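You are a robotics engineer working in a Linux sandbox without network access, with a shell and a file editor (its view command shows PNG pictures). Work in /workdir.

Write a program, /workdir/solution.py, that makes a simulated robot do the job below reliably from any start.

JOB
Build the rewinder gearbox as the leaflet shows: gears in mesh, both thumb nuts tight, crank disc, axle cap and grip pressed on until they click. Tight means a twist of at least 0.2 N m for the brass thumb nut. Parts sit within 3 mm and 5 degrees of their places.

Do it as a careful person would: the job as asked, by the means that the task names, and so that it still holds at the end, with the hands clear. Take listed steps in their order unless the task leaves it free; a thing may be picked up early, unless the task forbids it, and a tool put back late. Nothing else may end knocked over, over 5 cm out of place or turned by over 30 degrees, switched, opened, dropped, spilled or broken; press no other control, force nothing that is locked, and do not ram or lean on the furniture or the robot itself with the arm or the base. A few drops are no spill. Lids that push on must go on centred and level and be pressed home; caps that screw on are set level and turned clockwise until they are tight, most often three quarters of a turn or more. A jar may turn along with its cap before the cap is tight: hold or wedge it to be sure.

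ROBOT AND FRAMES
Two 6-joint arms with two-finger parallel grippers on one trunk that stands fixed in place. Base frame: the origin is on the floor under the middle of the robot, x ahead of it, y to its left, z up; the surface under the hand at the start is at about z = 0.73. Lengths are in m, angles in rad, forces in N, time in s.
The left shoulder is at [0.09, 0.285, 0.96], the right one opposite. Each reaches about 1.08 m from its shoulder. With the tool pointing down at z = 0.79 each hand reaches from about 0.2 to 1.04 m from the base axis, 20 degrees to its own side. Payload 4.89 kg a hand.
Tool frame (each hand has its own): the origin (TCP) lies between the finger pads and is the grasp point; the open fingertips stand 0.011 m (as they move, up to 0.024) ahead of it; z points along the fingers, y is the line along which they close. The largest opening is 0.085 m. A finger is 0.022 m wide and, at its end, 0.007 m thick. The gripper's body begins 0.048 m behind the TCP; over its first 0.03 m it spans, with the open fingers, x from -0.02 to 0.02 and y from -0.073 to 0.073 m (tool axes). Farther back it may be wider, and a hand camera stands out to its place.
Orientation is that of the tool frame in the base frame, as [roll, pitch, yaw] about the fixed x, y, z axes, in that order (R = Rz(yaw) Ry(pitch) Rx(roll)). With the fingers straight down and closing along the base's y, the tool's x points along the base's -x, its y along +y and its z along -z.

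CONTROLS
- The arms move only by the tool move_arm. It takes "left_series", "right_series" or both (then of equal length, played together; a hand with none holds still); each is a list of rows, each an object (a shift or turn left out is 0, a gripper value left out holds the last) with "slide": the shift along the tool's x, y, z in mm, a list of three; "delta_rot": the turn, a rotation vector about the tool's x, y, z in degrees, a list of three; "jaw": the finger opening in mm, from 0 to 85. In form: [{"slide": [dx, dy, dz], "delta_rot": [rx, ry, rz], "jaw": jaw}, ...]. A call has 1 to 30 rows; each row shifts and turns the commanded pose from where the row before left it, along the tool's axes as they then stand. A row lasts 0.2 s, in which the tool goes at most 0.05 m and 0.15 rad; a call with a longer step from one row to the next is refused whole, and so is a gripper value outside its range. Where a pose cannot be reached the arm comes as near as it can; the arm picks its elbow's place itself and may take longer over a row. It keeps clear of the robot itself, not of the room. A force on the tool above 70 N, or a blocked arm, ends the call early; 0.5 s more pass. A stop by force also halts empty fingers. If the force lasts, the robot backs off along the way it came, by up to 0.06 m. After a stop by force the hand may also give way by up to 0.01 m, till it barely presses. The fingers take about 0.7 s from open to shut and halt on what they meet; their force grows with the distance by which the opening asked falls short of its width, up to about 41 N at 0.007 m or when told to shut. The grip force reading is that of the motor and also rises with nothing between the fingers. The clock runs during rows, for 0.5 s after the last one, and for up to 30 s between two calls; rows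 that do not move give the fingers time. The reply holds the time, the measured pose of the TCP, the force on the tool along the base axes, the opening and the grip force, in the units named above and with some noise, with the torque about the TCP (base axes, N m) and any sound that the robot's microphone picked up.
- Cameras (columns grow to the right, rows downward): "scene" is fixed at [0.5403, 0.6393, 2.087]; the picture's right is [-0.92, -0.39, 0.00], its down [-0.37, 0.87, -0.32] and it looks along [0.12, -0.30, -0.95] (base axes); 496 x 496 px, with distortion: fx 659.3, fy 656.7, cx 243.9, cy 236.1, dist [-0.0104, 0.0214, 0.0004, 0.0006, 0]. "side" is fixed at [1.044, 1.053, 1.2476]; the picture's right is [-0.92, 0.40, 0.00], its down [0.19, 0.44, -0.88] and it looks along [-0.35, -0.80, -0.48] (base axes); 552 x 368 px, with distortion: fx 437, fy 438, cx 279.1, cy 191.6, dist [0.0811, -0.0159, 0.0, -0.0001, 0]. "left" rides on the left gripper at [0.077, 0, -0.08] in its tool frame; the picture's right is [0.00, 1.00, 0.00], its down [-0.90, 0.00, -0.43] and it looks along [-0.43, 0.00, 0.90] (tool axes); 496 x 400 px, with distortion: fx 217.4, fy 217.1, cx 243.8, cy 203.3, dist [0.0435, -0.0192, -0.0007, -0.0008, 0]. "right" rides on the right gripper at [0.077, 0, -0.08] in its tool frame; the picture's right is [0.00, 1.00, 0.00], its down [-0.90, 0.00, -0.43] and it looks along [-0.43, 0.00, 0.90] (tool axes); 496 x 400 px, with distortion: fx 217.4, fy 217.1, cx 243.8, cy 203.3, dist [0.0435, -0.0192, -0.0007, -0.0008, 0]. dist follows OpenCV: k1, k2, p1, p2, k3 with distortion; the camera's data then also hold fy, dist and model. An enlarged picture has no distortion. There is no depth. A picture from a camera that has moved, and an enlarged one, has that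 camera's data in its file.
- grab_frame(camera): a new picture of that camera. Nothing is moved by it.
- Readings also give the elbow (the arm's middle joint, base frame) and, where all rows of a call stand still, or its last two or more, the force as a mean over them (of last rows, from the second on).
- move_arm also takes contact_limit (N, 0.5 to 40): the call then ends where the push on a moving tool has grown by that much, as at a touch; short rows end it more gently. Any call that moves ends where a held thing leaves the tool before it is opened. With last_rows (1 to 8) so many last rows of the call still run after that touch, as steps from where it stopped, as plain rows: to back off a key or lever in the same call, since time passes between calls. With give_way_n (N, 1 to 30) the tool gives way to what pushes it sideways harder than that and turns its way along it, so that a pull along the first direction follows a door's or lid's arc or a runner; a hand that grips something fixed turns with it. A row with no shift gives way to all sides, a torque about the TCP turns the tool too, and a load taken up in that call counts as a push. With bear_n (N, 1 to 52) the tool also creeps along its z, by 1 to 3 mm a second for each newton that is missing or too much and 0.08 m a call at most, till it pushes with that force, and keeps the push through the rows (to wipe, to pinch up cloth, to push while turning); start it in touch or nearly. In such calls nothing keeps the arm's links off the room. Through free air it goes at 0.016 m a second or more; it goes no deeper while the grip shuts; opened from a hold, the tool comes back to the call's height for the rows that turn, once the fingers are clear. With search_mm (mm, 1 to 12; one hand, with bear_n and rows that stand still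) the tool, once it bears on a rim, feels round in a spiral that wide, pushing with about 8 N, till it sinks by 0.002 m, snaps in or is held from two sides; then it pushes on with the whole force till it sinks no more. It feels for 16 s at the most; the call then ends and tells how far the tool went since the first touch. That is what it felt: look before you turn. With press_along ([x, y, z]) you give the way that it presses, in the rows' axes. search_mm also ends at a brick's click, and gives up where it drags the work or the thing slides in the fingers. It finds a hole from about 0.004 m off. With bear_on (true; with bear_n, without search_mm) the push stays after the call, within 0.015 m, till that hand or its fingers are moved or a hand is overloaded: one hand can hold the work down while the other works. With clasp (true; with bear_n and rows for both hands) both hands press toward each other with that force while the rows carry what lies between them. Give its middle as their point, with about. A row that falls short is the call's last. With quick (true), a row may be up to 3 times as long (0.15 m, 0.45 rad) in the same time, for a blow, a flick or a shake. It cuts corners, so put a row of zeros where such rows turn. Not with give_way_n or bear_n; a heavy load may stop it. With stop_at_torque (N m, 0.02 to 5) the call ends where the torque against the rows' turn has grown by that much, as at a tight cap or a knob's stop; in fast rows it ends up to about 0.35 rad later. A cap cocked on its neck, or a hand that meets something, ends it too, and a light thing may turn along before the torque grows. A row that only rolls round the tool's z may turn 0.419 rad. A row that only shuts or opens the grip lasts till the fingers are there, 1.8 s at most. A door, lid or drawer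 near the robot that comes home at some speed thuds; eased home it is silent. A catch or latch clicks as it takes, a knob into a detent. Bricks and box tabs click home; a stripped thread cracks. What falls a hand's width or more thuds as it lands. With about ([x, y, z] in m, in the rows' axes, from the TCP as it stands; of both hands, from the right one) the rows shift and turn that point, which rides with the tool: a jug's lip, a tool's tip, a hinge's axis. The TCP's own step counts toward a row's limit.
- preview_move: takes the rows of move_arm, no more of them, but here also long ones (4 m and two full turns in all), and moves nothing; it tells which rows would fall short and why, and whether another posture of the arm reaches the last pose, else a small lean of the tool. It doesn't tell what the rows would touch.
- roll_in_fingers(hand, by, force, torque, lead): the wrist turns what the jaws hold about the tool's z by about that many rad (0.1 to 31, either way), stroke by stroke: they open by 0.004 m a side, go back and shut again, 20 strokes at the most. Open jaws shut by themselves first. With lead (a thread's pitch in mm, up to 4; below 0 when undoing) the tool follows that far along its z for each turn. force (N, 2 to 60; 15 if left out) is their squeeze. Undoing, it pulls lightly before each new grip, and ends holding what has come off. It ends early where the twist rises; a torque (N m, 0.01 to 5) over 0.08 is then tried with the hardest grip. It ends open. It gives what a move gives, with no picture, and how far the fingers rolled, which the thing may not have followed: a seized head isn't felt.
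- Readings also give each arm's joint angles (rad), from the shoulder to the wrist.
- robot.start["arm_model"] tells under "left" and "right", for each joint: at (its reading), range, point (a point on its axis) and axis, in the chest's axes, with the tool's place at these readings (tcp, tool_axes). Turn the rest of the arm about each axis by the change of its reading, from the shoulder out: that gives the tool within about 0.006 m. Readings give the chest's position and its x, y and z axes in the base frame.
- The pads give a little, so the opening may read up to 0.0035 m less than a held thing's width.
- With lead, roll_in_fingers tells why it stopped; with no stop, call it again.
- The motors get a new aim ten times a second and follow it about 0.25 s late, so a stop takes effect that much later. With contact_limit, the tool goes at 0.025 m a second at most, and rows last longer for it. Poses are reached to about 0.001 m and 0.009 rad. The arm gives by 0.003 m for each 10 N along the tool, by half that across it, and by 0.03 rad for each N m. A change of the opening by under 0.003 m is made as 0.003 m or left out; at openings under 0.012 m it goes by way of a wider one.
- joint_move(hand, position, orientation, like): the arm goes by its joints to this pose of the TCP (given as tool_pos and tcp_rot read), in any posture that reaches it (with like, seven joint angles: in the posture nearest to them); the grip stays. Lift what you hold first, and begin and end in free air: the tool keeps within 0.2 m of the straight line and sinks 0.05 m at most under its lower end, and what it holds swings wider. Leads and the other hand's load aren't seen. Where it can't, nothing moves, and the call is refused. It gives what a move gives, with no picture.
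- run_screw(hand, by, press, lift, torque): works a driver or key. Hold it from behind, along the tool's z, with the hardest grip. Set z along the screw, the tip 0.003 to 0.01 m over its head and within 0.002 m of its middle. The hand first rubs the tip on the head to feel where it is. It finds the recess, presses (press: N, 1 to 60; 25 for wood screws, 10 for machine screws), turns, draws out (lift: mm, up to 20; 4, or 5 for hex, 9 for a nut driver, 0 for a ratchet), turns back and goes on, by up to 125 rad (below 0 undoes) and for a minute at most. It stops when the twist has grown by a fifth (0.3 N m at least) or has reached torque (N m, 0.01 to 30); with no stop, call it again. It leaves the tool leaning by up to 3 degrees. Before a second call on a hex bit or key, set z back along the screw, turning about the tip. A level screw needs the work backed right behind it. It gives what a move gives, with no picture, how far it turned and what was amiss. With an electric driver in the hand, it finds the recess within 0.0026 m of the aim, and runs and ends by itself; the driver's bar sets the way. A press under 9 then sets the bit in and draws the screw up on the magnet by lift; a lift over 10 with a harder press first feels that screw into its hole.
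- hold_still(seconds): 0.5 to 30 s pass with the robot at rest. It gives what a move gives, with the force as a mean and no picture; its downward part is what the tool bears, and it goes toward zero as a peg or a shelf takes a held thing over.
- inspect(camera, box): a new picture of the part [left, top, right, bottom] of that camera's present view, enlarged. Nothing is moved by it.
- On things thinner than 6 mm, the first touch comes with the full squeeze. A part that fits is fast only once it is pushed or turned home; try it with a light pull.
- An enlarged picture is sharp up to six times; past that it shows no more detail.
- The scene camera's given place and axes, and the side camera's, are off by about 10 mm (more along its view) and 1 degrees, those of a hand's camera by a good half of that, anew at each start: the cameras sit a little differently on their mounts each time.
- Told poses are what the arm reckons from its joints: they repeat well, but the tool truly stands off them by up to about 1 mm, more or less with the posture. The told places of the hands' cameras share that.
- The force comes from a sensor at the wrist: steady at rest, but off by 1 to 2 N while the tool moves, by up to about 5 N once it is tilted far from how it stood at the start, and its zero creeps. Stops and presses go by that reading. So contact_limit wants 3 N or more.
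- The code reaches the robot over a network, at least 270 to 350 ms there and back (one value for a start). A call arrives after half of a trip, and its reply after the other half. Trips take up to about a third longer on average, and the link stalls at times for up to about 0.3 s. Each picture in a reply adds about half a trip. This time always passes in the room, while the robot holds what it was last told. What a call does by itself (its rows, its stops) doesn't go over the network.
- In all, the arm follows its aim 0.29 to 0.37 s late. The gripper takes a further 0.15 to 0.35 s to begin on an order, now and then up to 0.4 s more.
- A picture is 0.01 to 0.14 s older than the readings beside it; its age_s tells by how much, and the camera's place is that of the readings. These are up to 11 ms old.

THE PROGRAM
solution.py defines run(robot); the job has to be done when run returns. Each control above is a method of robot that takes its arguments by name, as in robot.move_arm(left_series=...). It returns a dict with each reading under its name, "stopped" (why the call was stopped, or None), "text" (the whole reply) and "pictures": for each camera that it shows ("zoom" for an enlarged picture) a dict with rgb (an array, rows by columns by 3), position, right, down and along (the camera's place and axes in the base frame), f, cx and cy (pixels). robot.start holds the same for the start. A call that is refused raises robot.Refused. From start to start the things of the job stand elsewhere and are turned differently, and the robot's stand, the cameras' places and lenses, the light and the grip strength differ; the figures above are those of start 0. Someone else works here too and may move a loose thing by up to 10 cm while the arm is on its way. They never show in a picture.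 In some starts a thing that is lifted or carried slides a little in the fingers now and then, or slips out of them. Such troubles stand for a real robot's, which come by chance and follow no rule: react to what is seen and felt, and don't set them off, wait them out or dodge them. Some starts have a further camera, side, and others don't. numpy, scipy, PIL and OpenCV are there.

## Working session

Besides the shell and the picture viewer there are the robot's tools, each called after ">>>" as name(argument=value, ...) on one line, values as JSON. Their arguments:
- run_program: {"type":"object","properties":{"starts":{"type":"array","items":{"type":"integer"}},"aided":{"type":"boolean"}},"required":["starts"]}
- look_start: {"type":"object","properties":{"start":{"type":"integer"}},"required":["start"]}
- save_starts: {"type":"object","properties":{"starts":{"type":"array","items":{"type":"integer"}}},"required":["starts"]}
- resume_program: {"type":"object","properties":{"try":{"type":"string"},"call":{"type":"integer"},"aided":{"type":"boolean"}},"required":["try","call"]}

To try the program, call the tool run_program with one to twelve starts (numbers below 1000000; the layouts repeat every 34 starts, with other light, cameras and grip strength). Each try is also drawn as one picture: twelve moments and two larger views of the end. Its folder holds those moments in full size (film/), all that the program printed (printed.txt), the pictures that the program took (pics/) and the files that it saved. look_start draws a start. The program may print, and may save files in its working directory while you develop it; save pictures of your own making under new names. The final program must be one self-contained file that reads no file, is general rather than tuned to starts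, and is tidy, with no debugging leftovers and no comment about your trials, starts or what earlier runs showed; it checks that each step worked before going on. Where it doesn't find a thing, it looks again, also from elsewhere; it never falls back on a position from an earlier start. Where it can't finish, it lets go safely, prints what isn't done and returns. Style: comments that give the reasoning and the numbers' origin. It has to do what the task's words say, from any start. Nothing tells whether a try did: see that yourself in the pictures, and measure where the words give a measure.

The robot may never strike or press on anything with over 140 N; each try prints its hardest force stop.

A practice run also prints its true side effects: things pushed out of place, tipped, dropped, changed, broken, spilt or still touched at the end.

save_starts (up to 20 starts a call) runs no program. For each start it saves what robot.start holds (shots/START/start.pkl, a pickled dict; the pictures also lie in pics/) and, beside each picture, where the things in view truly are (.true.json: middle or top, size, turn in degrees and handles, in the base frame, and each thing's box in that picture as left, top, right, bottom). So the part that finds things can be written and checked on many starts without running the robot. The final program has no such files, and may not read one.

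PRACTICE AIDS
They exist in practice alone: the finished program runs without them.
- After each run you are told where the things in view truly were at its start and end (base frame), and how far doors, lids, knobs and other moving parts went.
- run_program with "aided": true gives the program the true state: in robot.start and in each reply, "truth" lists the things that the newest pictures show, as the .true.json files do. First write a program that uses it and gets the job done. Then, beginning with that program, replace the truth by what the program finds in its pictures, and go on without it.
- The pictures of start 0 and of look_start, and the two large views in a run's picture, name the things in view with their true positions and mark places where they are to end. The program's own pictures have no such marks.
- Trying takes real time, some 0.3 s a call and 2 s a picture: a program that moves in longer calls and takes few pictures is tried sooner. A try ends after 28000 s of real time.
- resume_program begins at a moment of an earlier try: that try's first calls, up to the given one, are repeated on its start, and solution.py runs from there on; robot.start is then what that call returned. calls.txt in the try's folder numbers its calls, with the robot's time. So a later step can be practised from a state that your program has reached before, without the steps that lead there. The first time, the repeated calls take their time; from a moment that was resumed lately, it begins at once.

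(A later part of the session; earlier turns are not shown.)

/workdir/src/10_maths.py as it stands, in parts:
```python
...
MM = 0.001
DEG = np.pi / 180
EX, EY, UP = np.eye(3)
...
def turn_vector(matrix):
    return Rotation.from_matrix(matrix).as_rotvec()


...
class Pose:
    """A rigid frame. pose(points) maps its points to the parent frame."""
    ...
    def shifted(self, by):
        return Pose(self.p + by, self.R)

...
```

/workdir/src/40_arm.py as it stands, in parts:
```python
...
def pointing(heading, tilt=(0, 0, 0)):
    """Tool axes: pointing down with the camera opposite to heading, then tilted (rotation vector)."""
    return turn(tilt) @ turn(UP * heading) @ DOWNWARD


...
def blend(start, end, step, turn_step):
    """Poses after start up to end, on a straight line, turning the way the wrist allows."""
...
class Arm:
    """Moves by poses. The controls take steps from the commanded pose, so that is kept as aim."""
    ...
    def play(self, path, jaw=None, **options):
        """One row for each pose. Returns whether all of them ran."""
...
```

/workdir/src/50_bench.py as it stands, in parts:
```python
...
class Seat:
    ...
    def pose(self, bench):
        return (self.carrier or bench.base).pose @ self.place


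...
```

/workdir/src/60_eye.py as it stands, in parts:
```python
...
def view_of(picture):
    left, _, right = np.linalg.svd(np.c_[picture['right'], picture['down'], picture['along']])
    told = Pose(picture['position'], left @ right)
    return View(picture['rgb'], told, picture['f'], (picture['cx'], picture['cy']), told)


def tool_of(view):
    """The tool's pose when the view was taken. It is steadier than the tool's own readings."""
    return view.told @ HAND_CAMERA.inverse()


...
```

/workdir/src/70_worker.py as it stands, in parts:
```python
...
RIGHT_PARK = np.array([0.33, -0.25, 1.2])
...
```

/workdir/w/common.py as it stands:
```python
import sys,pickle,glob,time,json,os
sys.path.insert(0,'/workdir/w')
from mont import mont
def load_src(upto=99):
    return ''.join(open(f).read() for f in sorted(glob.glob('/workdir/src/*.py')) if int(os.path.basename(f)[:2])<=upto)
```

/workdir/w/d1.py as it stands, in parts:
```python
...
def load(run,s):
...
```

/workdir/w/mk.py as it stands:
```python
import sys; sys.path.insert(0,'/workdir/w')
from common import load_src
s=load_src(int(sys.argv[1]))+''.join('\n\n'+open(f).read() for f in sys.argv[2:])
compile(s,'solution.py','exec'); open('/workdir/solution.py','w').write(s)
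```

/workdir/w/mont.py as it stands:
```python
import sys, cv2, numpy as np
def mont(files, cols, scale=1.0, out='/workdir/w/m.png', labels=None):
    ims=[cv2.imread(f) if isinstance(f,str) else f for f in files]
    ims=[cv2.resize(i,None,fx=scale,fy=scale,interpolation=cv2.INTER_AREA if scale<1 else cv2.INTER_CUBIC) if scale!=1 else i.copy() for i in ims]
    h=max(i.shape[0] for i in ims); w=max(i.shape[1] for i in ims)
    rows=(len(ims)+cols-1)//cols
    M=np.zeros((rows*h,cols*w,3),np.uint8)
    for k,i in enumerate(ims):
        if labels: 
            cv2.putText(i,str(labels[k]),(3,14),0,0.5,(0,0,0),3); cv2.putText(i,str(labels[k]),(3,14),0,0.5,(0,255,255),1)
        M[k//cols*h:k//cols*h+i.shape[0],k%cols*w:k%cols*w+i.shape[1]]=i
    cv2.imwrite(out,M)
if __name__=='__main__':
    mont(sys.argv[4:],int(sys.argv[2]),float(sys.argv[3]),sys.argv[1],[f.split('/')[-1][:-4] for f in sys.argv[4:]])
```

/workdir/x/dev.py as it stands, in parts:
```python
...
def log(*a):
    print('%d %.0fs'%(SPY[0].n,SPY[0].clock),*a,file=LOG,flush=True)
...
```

>>> run_program(starts=[3,6,28])

```text
start 3: the program ran to its end; ended at 943 s after 575 calls; force stops 0; side effects: none; picture: runs/010_start3/film.png
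truly, at the start (base frame, m): gearbox base middle [0.801, 0.33, 0.777], turned -135.0 degrees; train gear middle [1.094, 0.554, 0.756], turned -173.0 degrees; short gear spacer middle [0.754, 0.647, 0.734], turned -52.0 degrees; train gear middle [0.832, 0.245, 0.755], turned 138.0 degrees; medium gear spacer middle [0.713, 0.535, 0.739], turned -80.0 degrees; train gear middle [1.007, 0.604, 0.751], turned -16.0 degrees; tall gear spacer middle [0.858, 0.548, 0.755], turned -108.0 degrees; train gear middle [0.787, 0.576, 0.751], turned 117.0 degrees; gearbox pillar middle [0.874, 0.288, 0.761], turned 39.0 degrees; gearbox pillar middle [0.701, 0.033, 0.749], turned 165.0 degrees; gearbox bridge middle [0.709, 0.401, 0.754], turned -135.0 degrees; brass thumb nut middle [0.711, 0.189, 0.748], turned -172.0 degrees; brass thumb nut middle [0.537, 0.287, 0.748], turned 25.0 degrees; crank disc middle [0.584, 0.18, 0.756], turned 83.0 degrees; axle cap middle [0.463, 0.125, 0.736], turned -69.0 degrees; crank grip middle [0.493, 0.199, 0.748], turned -10.0 degrees
truly, at the end (base frame, m): gearbox base middle [0.801, 0.33, 0.777], turned -135.0 degrees; train gear middle [0.838, 0.366, 0.769], turned -60.0 degrees; short gear spacer middle [0.754, 0.647, 0.734], turned -52.0 degrees; train gear middle [0.832, 0.245, 0.755], turned 138.0 degrees; medium gear spacer middle [0.713, 0.535, 0.739], turned -80.0 degrees; train gear middle [1.007, 0.604, 0.751], turned -16.0 degrees; tall gear spacer middle [0.858, 0.548, 0.755], turned -108.0 degrees; train gear middle [0.786, 0.577, 0.751], turned 118.0 degrees; gearbox pillar middle [0.874, 0.289, 0.761], turned 39.0 degrees; gearbox pillar middle [0.701, 0.033, 0.749], turned 165.0 degrees; gearbox bridge middle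 [0.709, 0.401, 0.754], turned -135.0 degrees; brass thumb nut middle [0.711, 0.189, 0.748], turned -172.0 degrees; brass thumb nut middle [0.537, 0.287, 0.748], turned 25.0 degrees; crank disc middle [0.584, 0.18, 0.756], turned 83.0 degrees; axle cap middle [0.463, 0.125, 0.736], turned -69.0 degrees; crank grip middle [0.493, 0.199, 0.749], turned -10.0 degrees
Trouble('the red gear is not mounted')
steps 0 ['the red gear is not on its pin', 'the red gear is not on its pin', 'the red gear is not on its pin', 'the red gear is not on its pin', 'the red gear is not on its pin', 'the red gear is not on its pin', 'the red gear is not on its pin', 'the red gear is not on its pin']

start 6: the program ran to its end; ended at 1039 s after 618 calls; force stops 0; side effects: none; picture: runs/010_start6/film.png
truly, at the start (base frame, m): gearbox base middle [0.73, 0.33, 0.777], turned -135.0 degrees; train gear middle [0.946, 0.44, 0.76], turned -12.0 degrees; short gear spacer middle [0.776, 0.537, 0.746], turned 14.0 degrees; train gear middle [0.89, 0.369, 0.755], turned -148.0 degrees; medium gear spacer middle [0.763, 0.65, 0.739], turned 47.0 degrees; train gear middle [0.903, 0.599, 0.75], turned -25.0 degrees; tall gear spacer middle [0.787, 0.622, 0.755], turned 19.0 degrees; train gear middle [0.655, 0.547, 0.743], turned 89.0 degrees; gearbox pillar middle [0.828, 0.257, 0.761], turned 154.0 degrees; gearbox pillar middle [0.622, 0.07, 0.761], turned -113.0 degrees; gearbox bridge middle [0.639, 0.401, 0.754], turned -135.0 degrees; brass thumb nut middle [0.602, 0.206, 0.748], turned -99.0 degrees; brass thumb nut middle [0.513, 0.086, 0.748], turned -13.0 degrees; crank disc middle [0.411, 0.235, 0.756], turned -66.0 degrees; axle cap middle [0.463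, 0.114, 0.749], turned -139.0 degrees; crank grip middle [0.486, 0.247, 0.748], turned -157.0 degrees
truly, at the end (base frame, m): gearbox base middle [0.731, 0.33, 0.777], turned -135.0 degrees; train gear middle [0.767, 0.367, 0.769], turned -125.0 degrees; short gear spacer middle [0.776, 0.537, 0.746], turned 14.0 degrees; train gear middle [0.89, 0.369, 0.755], turned -148.0 degrees; medium gear spacer middle [0.763, 0.65, 0.739], turned 47.0 degrees; train gear middle [0.903, 0.599, 0.75], turned -25.0 degrees; tall gear spacer middle [0.787, 0.622, 0.755], turned 19.0 degrees; train gear middle [0.655, 0.547, 0.743], turned 89.0 degrees; gearbox pillar middle [0.828, 0.257, 0.761], turned 154.0 degrees; gearbox pillar middle [0.622, 0.07, 0.761], turned -113.0 degrees; gearbox bridge middle [0.639, 0.401, 0.754], turned -135.0 degrees; brass thumb nut middle [0.602, 0.206, 0.748], turned -99.0 degrees; brass thumb nut middle [0.513, 0.086, 0.748], turned -13.0 degrees; crank disc middle [0.411, 0.236, 0.756], turned -66.0 degrees; axle cap middle [0.463, 0.114, 0.749], turned -139.0 degrees; crank grip middle [0.487, 0.246, 0.749], turned -70.0 degrees
Trouble('the red gear is not mounted')
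steps 0 ['the red gear is not on its pin', 'the red gear is not on its pin', 'the red gear is not on its pin', 'the red gear is not on its pin', 'the red gear is not on its pin', 'the red gear is not on its pin', 'the red gear is not on its pin', 'the red gear is not on its pin']

start 28: the program ran to its end; ended at 989 s after 556 calls; force stops 0; side effects: none; picture: runs/010_start28/film.png
truly, at the start (base frame, m): gearbox base middle [0.73, 0.33, 0.777], turned -135.0 degrees; train gear middle [0.901, 0.639, 0.76], turned -143.0 degrees; short gear spacer middle [0.686, 0.548, 0.734], turned -18.0 degrees; train gear middle [0.955, 0.41, 0.755], turned 59.0 degrees; medium gear spacer middle [0.806, 0.629, 0.751], turned -15.0 degrees; train gear middle [1.013, 0.548, 0.75], turned 102.0 degrees; tall gear spacer middle [0.784, 0.657, 0.743], turned 38.0 degrees; train gear middle [0.839, 0.467, 0.755], turned 6.0 degrees; gearbox pillar middle [0.756, 0.25, 0.761], turned -136.0 degrees; gearbox pillar middle [0.572, 0.064, 0.761], turned -84.0 degrees; gearbox bridge middle [0.639, 0.401, 0.754], turned -135.0 degrees; brass thumb nut middle [0.611, 0.304, 0.748], turned 72.0 degrees; brass thumb nut middle [0.473, 0.05, 0.737], turned 79.0 degrees; crank disc middle [0.413, 0.18, 0.756], turned 149.0 degrees; axle cap middle [0.551, 0.172, 0.749], turned -10.0 degrees; crank grip middle [0.511, 0.281, 0.748], turned 39.0 degrees
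truly, at the end (base frame, m): gearbox base middle [0.729, 0.331, 0.777], turned -134.0 degrees; train gear middle [0.765, 0.368, 0.769], turned -127.0 degrees; short gear spacer middle [0.686, 0.548, 0.734], turned -18.0 degrees; train gear middle [0.985, 0.477, 0.755], turned 60.0 degrees; medium gear spacer middle [0.806, 0.629, 0.751], turned -15.0 degrees; train gear middle [1.014, 0.549, 0.749], turned 102.0 degrees; tall gear spacer middle [0.784, 0.657, 0.743], turned 38.0 degrees; train gear middle [0.839, 0.467, 0.755], turned 6.0 degrees; gearbox pillar middle [0.756, 0.25, 0.761], turned -136.0 degrees; gearbox pillar middle [0.572, 0.064, 0.761], turned -84.0 degrees; gearbox bridge middle [0.639, 0.401, 0.754], turned -135.0 degrees; brass thumb nut middle [0.611, 0.304, 0.748], turned 72.0 degrees; brass thumb nut middle [0.473, 0.05, 0.737], turned 79.0 degrees; crank disc middle [0.413, 0.18, 0.756], turned 149.0 degrees; axle cap middle [0.551, 0.172, 0.749], turned -10.0 degrees; crank grip middle [0.512, 0.281, 0.749], turned 39.0 degrees
Trouble('the red gear is not mounted')
steps 0 ['the red gear is not on its pin', 'the red gear is not on its pin', 'the red gear is not on its pin', 'the red gear is not on its pin', 'the red gear is not on its pin', 'the arm does not get there', 'the red gear is not on its pin', 'the red gear is not on its pin']
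```

```bash
cd /workdir && head -52 runs/010_start3/log.txt | cut -c1-190; grep -h "go failed" runs/010*/log.txt; grep -h "^.* seat" runs/010*/log.txt | cut -c1-100 | head -12; f=$(ls runs/010_start3/ov/*seat* | head -1); g=$(ls runs/010_start3/ov/*load* | head -1); python3 w/mont.py w/m.png 2 1 $f $g
```

```text
46 70s survey [800.91 329.57 741.42] [-1.17  1.51 -2.75] [ 0.71 -0.14  0.39]
50 88s examine bridge sure 0.83/0.93 [709.07 400.25 753.95] tilt 0 low 21.0
54 94s examine thumb nut sure 0.77/0.95 [537.29 286.36 749.19] tilt 0 low 12.8
58 103s examine grip sure 0.54/0.93 [492.77 199.25 748.75] tilt 90 low 12.3
62 112s examine crank disc sure 0.69/0.98 [583.87 179.19 755.88] tilt 0 low 12.2
66 124s examine thumb nut sure 0.73/0.96 [710.2  188.34 748.47] tilt 0 low 12.1
70 134s examine axle cap sure 0.62/0.96 [463.21 124.8  736.83] tilt 90 low 0.3
74 146s examine pillar sure 0.73/0.92 [700.65  32.85 748.95] tilt 0 low -0.1
78 155s examine yellow gear sure 0.60/0.95 [832.08 244.86 755.59] tilt 0 low 12.1
82 164s examine pillar sure 0.83/0.83 [874.03 287.92 760.37] tilt 0 low 11.4
86 171s examine tall spacer sure 0.80/0.39 [857.6  547.29 755.48] tilt 0 low 12.0
90 187s examine green gear sure 0.58/0.63 [1006.53  603.    750.36] tilt 0 low 11.9
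94 196s examine red gear sure 0.57/0.96 [1093.69  553.23  754.97] tilt 19 low 0.9
98 206s examine blue gear sure 0.61/0.94 [787.05 575.72 751.21] tilt 20 low 1.4
102 214s examine short spacer sure 0.83/0.49 [753.97 646.47 733.71] tilt 0 low -0.8
106 229s examine medium spacer sure 0.80/0.39 [712.64 534.04 738.39] tilt 0 low -0.6
106 229s === STEP 0 red gear state106
109 250s   feel 40.0 left 0.0 dF [-0.8 -0.3 -0.7]
111 253s pick red gear True 0.59 shift [ 0.35 -0.02  0.02] tilt 37 lean 36 w 11.8/11.5 [21.06 -0.   34.86]
113 262s   feel 26.5 left 4.2 dF [-0.1  0.3  0.4]
115 266s set down [911.15 486.42 764.71] tilt 17
119 271s examine red gear sure 0.59/0.92 [911.57 483.28 760.  ] tilt 0 low 12.0
122 284s   feel 39.7 left 0.0 dF [-0.5 -0.3  0.5]
124 287s pick red gear True 0.65 shift [0.06 0.14 0.24] tilt 0 lean 0 w 11.8/11.5 [ 0.    0.   43.75]
128 291s   base True 0.80 3 [-0.04  0.1   0.22] [0.02 0.02 0.08]
129 291s   load 0.59 [ 0.06  0.2  43.4 ] axis [-0.34 -0.08] at [-51.33   0.39  72.17] 
131 295s   load 0.59 [ 0.12  0.22 43.52] axis [-0.6  -0.13] at [-51.56  -0.23  59.26] 
132 302s   feel 50.8 left 0.1 dF [-0.1  0.2  0.6]
132 302s lower red gear -0.4
138 308s   base True 0.57 3 [ 0.07 -0.31 -0.18] [-0.   -0.07  0.09]
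139 308s seat red gear False 0.62/0.00 [-0.25 -0.08 -0.31] tilt 0.7
139 308s TROUBLE in mount the red gear is not on its pin
160 320s AFAR
165 340s examine red gear sure 0.56/0.96 [837.9  366.35 769.43] tilt 0 low 21.4
168 354s   feel 40.3 left 0.0 dF [-0.1  0.6 -0.3]
170 358s pick red gear True 0.62 shift [-0.67 -0.2   0.11] tilt 0 lean 0 w 11.8/12.0 [ 0.03 -0.   43.75]
174 359s   base True 0.81 3 [-0.31  0.23  0.01] [ 0.02  0.03 -0.12]
175 359s   load 0.60 [-0.1  -0.09 42.95] axis [0.53 0.1 ] at [-51.3    0.21  72.78] 
177 364s   load 0.62 [ 0.03 -0.11 42.77] axis [0.22 0.3 ] at [-51.32   0.12  60.03] 
179 366s   load 0.62 [ 0.15 -0.15 42.63] axis [-0.01  0.4 ] at [-51.34   0.94  60.13] 
181 368s   load 0.61 [ 0.22 -0.16 42.53] axis [-0.05  0.42] at [-51.99  -0.55  60.34] 
183 370s   load 0.61 [ 0.17 -0.16 42.59] axis [0.1  0.45] at [-51.74   0.35  59.84] 
184 373s   feel 51.3 left 47.6 dF [-0.4 -0.3 -0.5]
189 376s   base True 0.81 3 [0.16 0.28 0.19] [0.03 0.02 0.02]
190 376s   load 0.61 [ 0.1  -0.13 42.72] axis [0.28 0.35] at [-51.48   0.43  71.29] 
192 380s   load 0.61 [ 0.   -0.07 42.74] axis [0.55 0.14] at [-51.5   -0.07  60.83] 
194 383s   load 0.62 [ 0.11 -0.08 42.68] axis [0.24 0.21] at [-52.41  -0.26  59.71] 
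196 385s   load 0.60 [ 0.27 -0.11 42.52] axis [-0.13  0.35] at [-51.45  -0.15  59.95] 
197 388s   feel 51.5 left 47.0 dF [ 0.  -0.2  0.6]
198 395s    ~ move_arm {'bear_n': 5, 'search_mm': 4} stopped in row 2 (left hand): it sank and bears again, or is held from two sides; the commanded pose is now the measured one ['the left t
200 399s   feel 3.5 left 2.1 dF [0.5 0.1 1.1]
202 403s   feel 3.6 left 2.3 dF [ 0.1 -0.4  1.5]
462 841s go failed [766.99 280.66 831.32] [ 0.3  -0.01 -0.96] off [ 0.21  0.14 -0.42] [-0.02  0.47  0.04] stretch 0.545 roll -0.87 in -0.30
219 483s seat red gear False 0.57/0.00 [-0.26 -0.16  0.35] tilt 0.6
264 551s seat red gear False 0.58/0.00 [-0.19 -0.02  0.03] tilt 0.6
321 639s seat red gear False 0.54/0.00 [-0.28 -0.16 -0.24] tilt 0.6
373 715s seat red gear False 0.54/0.00 [-0.29 -0.12  0.06] tilt 0.6
438 809s seat red gear False 0.52/0.00 [-0.25 -0.12 -0.03] tilt 0.6
491 893s seat red gear False 0.54/0.00 [-0.25 -0.18  0.16] tilt 0.6
554 983s seat red gear False 0.58/0.00 [-0.2  -0.02 -0.14] tilt 0.6
139 308s seat red gear False 0.62/0.00 [-0.25 -0.08 -0.31] tilt 0.7
215 420s seat red gear False 0.63/0.00 [-0.24 -0.15 -0.01] tilt 0.7
263 489s seat red gear False 0.60/0.00 [-0.3  -0.17  0.35] tilt 0.7
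323 571s seat red gear False 0.58/0.00 [-0.27 -0.07  0.34] tilt 0.7
393 675s seat red gear False 0.59/0.00 [-0.32 -0.17  0.13] tilt 0.7
```

View /workdir/w/m.png

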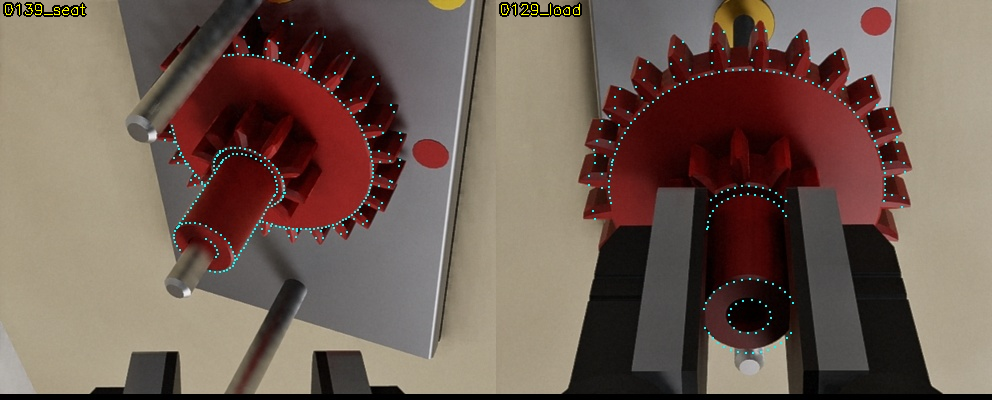

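```bash
cd /workdir && grep -h "search_mm" runs/010_start*/log.txt | cut -c150-400 | head -8; cat > x/e4.py <<'E'
import pickle
def run(robot):
    L=Arm(robot,'left'); R=Arm(robot,'right'); R.play([Pose(p,R.aim.R) for p in np.linspace(R.aim.p,RIGHT_PARK,16)[1:]])
    d=robot.move_arm(left_series=[{}]); print(list(d['pictures'].keys()))
    rng=np.random.default_rng(0); out=[]
    def told():
        return tool_of(view_of(robot.inspect(camera='left',box=[200,160,283,227])['pictures']['zoom']))
    for P in (Pose((0.77,0.37,0.87),pointing(0.8)),Pose((0.93,0.25,0.87),pointing(-2.3))):
        L.play(blend(L.aim,P.shifted(UP*0.03),0.04,0.135)); L.play([P.shifted(UP*0.015),P,P])
        for mode in (0,1,2):
            for k in range(9):
                c=np.r_[rng.normal(0,0.6,2),0]*MM; Q=L.aim.shifted(c)
                if mode==0: L.play([Q,Q])
                elif mode==1: L.play([Q.shifted(UP*0.005),Q.shifted(UP*0.005),Q,Q])
                else: L.play([Q.shifted(UP*0.005),Q.shifted(UP*0.005),Q,Q]) if k%3==0 else L.play([L.aim.shifted(-UP*0.002*j) for j in (1,2,3)],contact_limit=5)
                T=told(); out.append((mode,L.aim.p,L.aim.R,T.p,T.R,L.pose.p,L.pose.R,L.force))
    pickle.dump(out,open('log.pkl','wb'))
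E
python3 w/mk.py 70 x/e4.py
```

```text
pose is now the measured one ['the left tool went since the first touch: [0.0007, 0.0016, -0.0447]']
pose is now the measured one ['the left tool went since the first touch: [-0.0007, 0.0, -0.0445]']
pose is now the measured one ['the left tool went since the first touch: [-0.0003, 0.0, -0.0446]']
pose is now the measured one ['the left tool went since the first touch: [-0.001, -0.0002, -0.045]']
pose is now the measured one ['the left tool went since the first touch: [0.001, 0.001, -0.0448]']
pose is now the measured one ['the left tool went since the first touch: [-0.0003, -0.0003, -0.0446]']
pose is now the measured one ['the left tool went since the first touch: [-0.0004, -0.0003, -0.0447]']
pose is now the measured one ['the left tool went since the first touch: [-0.0005, -0.0002, -0.0446]']
```

>>> run_program(starts=[6])

```text
start 6: the program ran to its end; ended at 135 s after 114 calls; force stops 0; side effects: train leaflet is still touched; picture: runs/011_start6/film.png
truly, at the start (base frame, m): gearbox base middle [0.73, 0.33, 0.777], turned -135.0 degrees; train gear middle [0.946, 0.44, 0.76], turned -12.0 degrees; short gear spacer middle [0.776, 0.537, 0.746], turned 14.0 degrees; train gear middle [0.89, 0.369, 0.755], turned -148.0 degrees; medium gear spacer middle [0.763, 0.65, 0.739], turned 47.0 degrees; train gear middle [0.903, 0.599, 0.75], turned -25.0 degrees; tall gear spacer middle [0.787, 0.622, 0.755], turned 19.0 degrees; train gear middle [0.655, 0.547, 0.743], turned 89.0 degrees; gearbox pillar middle [0.828, 0.257, 0.761], turned 154.0 degrees; gearbox pillar middle [0.622, 0.07, 0.761], turned -113.0 degrees; gearbox bridge middle [0.639, 0.401, 0.754], turned -135.0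 degrees; brass thumb nut middle [0.602, 0.206, 0.748], turned -99.0 degrees; brass thumb nut middle [0.513, 0.086, 0.748], turned -13.0 degrees; crank disc middle [0.411, 0.235, 0.756], turned -66.0 degrees; axle cap middle [0.463, 0.114, 0.749], turned -139.0 degrees; crank grip middle [0.486, 0.247, 0.748], turned -157.0 degrees
truly, at the end (base frame, m): gearbox base middle [0.73, 0.33, 0.777], turned -135.0 degrees; train gear middle [0.946, 0.44, 0.76], turned -12.0 degrees; short gear spacer middle [0.776, 0.537, 0.746], turned 14.0 degrees; train gear middle [0.89, 0.369, 0.755], turned -148.0 degrees; medium gear spacer middle [0.763, 0.65, 0.739], turned 47.0 degrees; train gear middle [0.903, 0.599, 0.75], turned -25.0 degrees; tall gear spacer middle [0.787, 0.622, 0.755], turned 19.0 degrees; train gear middle [0.655, 0.547, 0.743], turned 89.0 degrees; gearbox pillar middle [0.828, 0.257, 0.761], turned 154.0 degrees; gearbox pillar middle [0.622, 0.07, 0.761], turned -113.0 degrees; gearbox bridge middle [0.639, 0.401, 0.754], turned -135.0 degrees; brass thumb nut middle [0.602, 0.206, 0.748], turned -99.0 degrees; brass thumb nut middle [0.513, 0.086, 0.748], turned -13.0 degrees; crank disc middle [0.411, 0.235, 0.756], turned -66.0 degrees; axle cap middle [0.463, 0.114, 0.749], turned -139.0 degrees; crank grip middle [0.486, 0.247, 0.748], turned -157.0 degrees
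[]
```

```bash
cd /workdir && python3 - <<'E'
import sys; sys.path.insert(0,'w')
from common import *
exec(load_src(40)); np.set_printoptions(precision=2,suppress=True,linewidth=200)
o=pickle.load(open('runs/011_start6/log.pkl','rb')); prev=None
for i,(m,ap,aR,tp,tR,pp,pR,F) in enumerate(o[:36]):
    foot=lambda p,R:p+R@[0,0,0.04]
    print(m,'cmd',(ap-prev)*1e3 if prev is not None else '','told-aim',(foot(tp,tR)-foot(ap,aR))*1e3,turn_vector(tR@aR.T)/DEG,'read-told',(pp-tp)*1e3,F if i%9==0 else ''); prev=ap
E
```

```text
0 cmd  told-aim [-0.5  -0.61  0.46] [ 0.12 -0.22 -0.02] read-told [ 0.27  0.47 -0.06] [ 0.5 -0.4  0.8]
0 cmd [0.38 0.06 0.  ] told-aim [-0.88 -0.67  0.46] [ 0.12 -0.22 -0.02] read-told [ 0.27  0.47 -0.06] 
0 cmd [-0.32  0.22  0.  ] told-aim [-0.56 -0.89  0.46] [ 0.12 -0.22 -0.02] read-told [ 0.27  0.47 -0.06] 
0 cmd [0.78 0.57 0.  ] told-aim [-0.62 -0.17  0.37] [ 0.12 -0.22 -0.04] read-told [0.55 0.28 0.03] 
0 cmd [-0.42 -0.76  0.  ] told-aim [ 0.21 -0.18  0.19] [ 0.14 -0.22 -0.04] read-told [0.15 0.26 0.11] 
0 cmd [-0.37  0.02  0.  ] told-aim [-0.35 -0.6   0.27] [ 0.12 -0.21 -0.02] read-told [0.07 0.25 0.13] 
0 cmd [-1.4  -0.13  0.  ] told-aim [-0.16 -0.72  0.15] [ 0.11 -0.21 -0.04] read-told [0.27 0.29 0.05] 
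0 cmd [-0.75 -0.44  0.  ] told-aim [-0.48 -0.51  0.39] [ 0.14 -0.22 -0.03] read-told [ 0.45  0.25 -0.29] 
0 cmd [-0.33 -0.19  0.  ] told-aim [-0.15 -0.33  0.29] [ 0.14 -0.22 -0.04] read-told [ 0.45  0.35 -0.09] 
1 cmd [0.25 0.63 0.  ] told-aim [-0.53  0.02  0.17] [ 0.12 -0.22 -0.02] read-told [0.08 0.06 0.03] [ 0.7 -0.7  0.9]
1 cmd [-0.08  0.82  0.  ] told-aim [-0.62  0.1  -0.02] [ 0.13 -0.22 -0.05] read-told [0.15 0.17 0.12] 
1 cmd [-0.4   0.21  0.  ] told-aim [-0.31 -0.21  0.38] [ 0.13 -0.22 -0.05] read-told [0.24 0.27 0.02] 
1 cmd [0.54 0.06 0.  ] told-aim [-0.55 -0.17  0.48] [ 0.13 -0.22 -0.05] read-told [0.14 0.17 0.02] 
1 cmd [-0.45 -0.55  0.  ] told-aim [-0.   -0.12  0.28] [ 0.13 -0.22 -0.05] read-told [0.14 0.17 0.02] 
1 cmd [-0.27  0.13  0.  ] told-aim [-0.75 -0.74  0.38] [ 0.12 -0.22 -0.03] read-told [ 0.46  0.56 -0.18] 
1 cmd [-0.61 -0.13  0.  ] told-aim [-0.15 -0.72  0.57] [ 0.12 -0.22 -0.03] read-told [ 0.46  0.66 -0.07] 
1 cmd [-0.1   0.32  0.  ] told-aim [0.03 0.25 0.26] [ 0.12 -0.21 -0.04] read-told [0.07 0.17 0.04] 
1 cmd [0.13 0.21 0.  ] told-aim [-0.2  -0.06  0.06] [ 0.12 -0.21 -0.04] read-told [0.17 0.17 0.04] 
2 cmd [-0.39 -0.08  0.  ] told-aim [ 0.09 -0.09 -0.04] [ 0.12 -0.21 -0.04] read-told [0.17 0.27 0.04] [-0.6 -0.6  0.3]
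2 cmd [ 0.  0. -6.] told-aim [ 0.2  -0.22  0.55] [ 0.11 -0.21 -0.03] read-told [ 0.37  0.29 -0.15] 
2 cmd [ 0.  0. -6.] told-aim [-0.58 -0.3   0.07] [ 0.12 -0.22 -0.05] read-told [ 0.24  0.28 -0.07] 
2 cmd [0.81 0.47 0.  ] told-aim [-0.42 -0.58  0.05] [ 0.11 -0.2  -0.04] read-told [0.47 0.19 0.05] 
2 cmd [ 0.  0. -6.] told-aim [-0.39 -0.67  0.47] [ 0.12 -0.22 -0.04] read-told [0.45 0.28 0.03] 
2 cmd [ 0.  0. -6.] told-aim [-0.15 -0.66  0.54] [ 0.11 -0.2  -0.03] read-told [ 0.09  0.27 -0.14] 
2 cmd [1.08 0.79 0.  ] told-aim [-0.43 -0.25  0.59] [ 0.12 -0.24 -0.03] read-told [ 0.33  0.08 -0.09] 
2 cmd [ 0.  0. -6.] told-aim [-0.47 -0.08  0.06] [ 0.1  -0.22 -0.03] read-told [ 0.26 -0.01  0.04] 
2 cmd [ 0.  0. -6.] told-aim [-0.48 -0.25  0.37] [ 0.11 -0.22 -0.02] read-told [ 0.47  0.27 -0.06] 
0 cmd [ 161.06 -121.92   36.  ] told-aim [0.02 0.12 2.86] [-0.55 -0.39 -0.09] read-told [ 0.02 -0.04  0.24] [-1.6  1.9  5.6]
0 cmd [0.26 0.42 0.  ] told-aim [-0.2  -0.12  2.79] [-0.57 -0.37 -0.21] read-told [-0.03 -0.13  0.21] 
0 cmd [-0.71 -0.4   0.  ] told-aim [-0.12  0.06  2.01] [-0.49 -0.26 -0.12] read-told [0.23 0.04 0.29] 
0 cmd [-0.26 -0.7   0.  ] told-aim [-0.09 -0.49  2.13] [-0.32 -0.38  0.  ] read-told [-0.06  0.01  0.17] 
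0 cmd [ 1.04 -0.3   0.  ] told-aim [-0.85 -0.01  2.44] [-0.33 -0.39 -0.24] read-told [ 0.17 -0.19 -0.03] 
0 cmd [ 0.2  -0.16  0.  ] told-aim [-1.05  0.18  2.42] [-0.32 -0.39 -0.25] read-told [ 0.17 -0.2  -0.02] 
0 cmd [0.95 0.79 0.  ] told-aim [-0.01 -0.74  2.06] [-0.37 -0.52 -0.22] read-told [0.27 0.49 0.25] 
0 cmd [ 0.38 -1.32  0.  ] told-aim [-0.13  0.2   2.47] [-0.29 -0.42 -0.05] read-told [-0.06  0.02 -0.06] 
0 cmd [0.03 0.41 0.  ] told-aim [-0.17 -0.21  2.47] [-0.29 -0.42 -0.05] read-told [-0.06  0.02 -0.07] 
```

```bash
cd /workdir && wc -l src/*.py x/*.py && cat src/10_maths.py src/20_shapes.py
```

```text
    83 src/10_maths.py
   126 src/20_shapes.py
    80 src/25_kit.py
   283 src/30_vision.py
   185 src/35_finding.py
   170 src/40_arm.py
   293 src/50_bench.py
    76 src/60_eye.py
   291 src/70_worker.py
   137 src/80_handler.py
   141 src/90_builder.py
    79 x/dev.py
    44 x/e1.py
    21 x/e2.py
    13 x/e3.py
    17 x/e4.py
    59 x/lib0.py
    10 x/r1.py
  2108 total
import functools
import itertools

import cv2
import numpy as np
from scipy.optimize import least_squares
from scipy.spatial.transform import Rotation

MM = 0.001
DEG = np.pi / 180
EX, EY, UP = np.eye(3)


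# ---------------------------------------------------------------------------
# Geometry
# ---------------------------------------------------------------------------

def unit(v):
    return v / np.maximum(np.linalg.norm(v, axis=-1, keepdims=True), 1e-12)


def turn(vector):
    """Rotation matrix of a rotation vector."""
    return cv2.Rodrigues(np.asarray(vector, float))[0]


def turn_vector(matrix):
    return Rotation.from_matrix(matrix).as_rotvec()


def angle_between(a, b):
    return float(np.arccos(np.clip(unit(a) @ unit(b), -1, 1)))


def swing(a, b):
    """The smallest rotation that takes direction a to direction b."""
    axis = np.cross(a, b)
    if np.linalg.norm(axis) < 1e-9:
        axis = np.cross(a, EX if abs(a[0]) < 0.9 else EY)
    return turn(unit(axis) * angle_between(a, b))


def wrap(angle):
    return (angle + np.pi) % (2 * np.pi) - np.pi


def level(angle):
    """Horizontal unit vector with this bearing."""
    return np.array([np.cos(angle), np.sin(angle), 0.0])


def bearing(v):
    return float(np.arctan2(v[1], v[0]))


class Pose:
    """A rigid frame. pose(points) maps its points to the parent frame."""

    def __init__(self, p=(0, 0, 0), R=np.eye(3)):
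        self.p = np.array(p, float)
        self.R = np.array(R, float)

    def __call__(self, points):
        return np.asarray(points) @ self.R.T + self.p

    def __matmul__(self, other):
        return Pose(self(other.p), self.R @ other.R)

    def local(self, points):
        return (np.asarray(points) - self.p) @ self.R

    def inverse(self):
        return Pose(-self.R.T @ self.p, self.R.T)

    def shifted(self, by):
        return Pose(self.p + by, self.R)

    def turned(self, rotation, about):
        return Pose(about + rotation @ (self.p - about), rotation @ self.R)

    @property
    def axis(self):
        return self.R[:, 2]


# ---------------------------------------------------------------------------
# Shapes: what the cameras look for and what the hand must keep clear of
# ---------------------------------------------------------------------------

class Shape:
    """A part made of upright drums and boxes, with the edges that show on it.

    All arguments are in mm, in the part's own frame (z = 0 at its foot).
    drums: (x, y, radius, z0, z1)      solids whose rims and sides are edges
    boxes: (x, y, half x, half y, z0, z1)
    rings: (x, y, radius, z)           further circles: bores and painted dots
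    teeth: (count, root radius, tip radius, z0, z1) of a gear's wheel
    bulk:  drums that hide things but have no clean edges (pinions, domes)
    """

    def __init__(self, tint, drums=(), boxes=(), rings=(), teeth=None, bulk=()):
        self.tint = tint
        self.drums = np.array(drums, float).reshape(-1, 5) * MM
        self.boxes = np.array(boxes, float).reshape(-1, 6) * MM
        self.rings = np.array(rings, float).reshape(-1, 4) * MM
        self.solids = np.vstack([self.drums, np.array(bulk, float).reshape(-1, 5) * MM])
        self.teeth = teeth
        if teeth:
            _, root, tip, z0, z1 = teeth
            self.solids = np.vstack([self.solids, np.array([0, 0, (root + tip) / 2, z0, z1]) * MM])
        self.hulls = [np.vstack([circle(x, y, r, z, 16)[0] for z in (z0, z1)])
                      for x, y, r, z0, z1 in self.solids]
        self.hulls += [np.array(list(itertools.product((x - a, x + a), (y - b, y + b), (z0, z1))))
                       for x, y, a, b, z0, z1 in self.boxes]
        self.corners = np.vstack(self.hulls)
        self.low, self.high = self.corners.min(axis=0) - 2.5 * MM, self.corners.max(axis=0) + 2.5 * MM
        self.height = self.corners[:, 2].max()
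        self.middle = np.array([0, 0, self.height / 2])
        self.radius = teeth[2] * MM if teeth else np.hypot(*self.corners[:, :2].T).max()
        self.extent = np.hypot(self.radius, self.height / 2)
        self._creases = {}

    def creases(self, step, with_teeth):
        """Points and tangents of the edges that do not depend on the viewpoint."""
        if (step, with_teeth) not in self._creases:
            rims = [(x, y, r, z) for x, y, r, z0, z1 in self.drums for z in (z0, z1)]
            found = [circle(x, y, r, z, max(12, int(2 * np.pi * r / step)))
                     for x, y, r, z in [*rims, *self.rings]]
            for x, y, a, b, z0, z1 in self.boxes:
                loop = [(x - a, y - b), (x + a, y - b), (x + a, y + b), (x - a, y + b)]
                for (c, d), z in itertools.product(zip(loop, loop[1:] + loop[:1]), (z0, z1)):
                    found.append(line((*c, z), (*d, z), step))
            if self.teeth and with_teeth:
                found += tooth_edges(*self.teeth)
            self._creases[step, with_teeth] = [np.vstack(a) for a in zip(*found)]
        return self._creases[step, with_teeth]

    def edges(self, eye, step, with_teeth=True):
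        """Points and tangents of the edges that can be seen from eye."""
        found = [self.creases(step, with_teeth)]
        for x, y, r, z0, z1 in self.drums:
            away = np.hypot(eye[0] - x, eye[1] - y)
            if away > 1.3 * r:
                for side in (-1, 1):
                    at = r * level(bearing(eye - (x, y, 0)) + side * np.arccos(r / away))
                    found.append(line(at + (x, y, z0), at + (x, y, z1), step))
        points, tangents = (np.vstack(a) for a in zip(*found))
        seen = ~self.hides(points, eye, -0.06 * MM)
        return points[seen], tangents[seen]

    def hides(self, points, eye, margin):
        """Which points have a solid, grown by margin, between them and eye."""
        ray = eye - points
        ray[np.abs(ray) < 1e-9] = 1e-9

        def slab(k, low, high):
            a = (low - margin - points[:, k, None]) / ray[:, k, None]
            b = (high + margin - points[:, k, None]) / ray[:, k, None]
            return np.minimum(a, b), np.maximum(a, b)

        def cut(*spans):
            enter = np.max([s[0] for s in spans], axis=0)
            leave = np.min([s[1] for s in spans], axis=0)
            return ((enter < leave) & (leave > 0) & (enter < 1)).any(axis=1)

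        x, y, r, z0, z1 = self.solids.T
        dx, dy = points[:, :1] - x, points[:, 1:2] - y
        square = (ray[:, :2] ** 2).sum(axis=1, keepdims=True)
        nearest = -(dx * ray[:, :1] + dy * ray[:, 1:2]) / square
        half = np.sqrt(np.maximum(nearest ** 2 - (dx ** 2 + dy ** 2 - (r + margin) ** 2) / square, 0))
        hidden = cut((nearest - half, nearest + half), slab(2, z0, z1))
        x, y, a, b, z0, z1 = self.boxes.T
        return hidden | cut(slab(0, x - a, x + a), slab(1, y - b, y + b), slab(2, z0, z1))

    def distance(self, points):
        """Signed distance of points (own frame) from the solids."""
        px, py, pz = (points[..., k, None] for k in range(3))
        x, y, r, z0, z1 = self.solids.T
        if self.teeth:
            r = np.append(r[:-1], self.radius)
        gaps = [[np.hypot(px - x, py - y) - r, np.maximum(z0 - pz, pz - z1)]]
        x, y, a, b, z0, z1 = self.boxes.T
        gaps.append([np.abs(px - x) - a, np.abs(py - y) - b, np.maximum(z0 - pz, pz - z1)])
        each = [np.linalg.norm(np.maximum(g, 0), axis=0) + np.minimum(np.max(g, axis=0), 0) for g in gaps]
        return np.concatenate(each, axis=-1).min(axis=-1)


def circle(x, y, r, z, count):
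    a = np.arange(count) * 2 * np.pi / count
    return (np.c_[x + r * np.cos(a), y + r * np.sin(a), np.full(count, z)],
            np.c_[-np.sin(a), np.cos(a), np.zeros(count)])


def line(start, end, step):
    start, end = np.array(start, float), np.array(end, float)
    count = max(1, round(np.linalg.norm(end - start) / step))
    share = (np.arange(count)[:, None] + 0.5) / count
    return start + share * (end - start), np.tile(unit(end - start), (count, 1))


def tooth_edges(count, root, tip, z0, z1):
    """Flanks of a wheel's teeth on its two faces, and the root circle between them."""
    outline = [((root + 0.5, 1.3), (root + 2.0, 1.3)), ((tip - 2.0, 1.15), (tip - 0.3, 0.45))]
    found = []
    for k, z in itertools.product(range(count), (z0, z1)):
        spin = turn(UP * 2 * np.pi * k / count) * MM
        for ((r0, w0), (r1, w1)), side in itertools.product(outline, (-1, 1)):
            found.append(line(spin @ (r0, side * w0, z), spin @ (r1, side * w1, z), 2 * MM))
    return found
```

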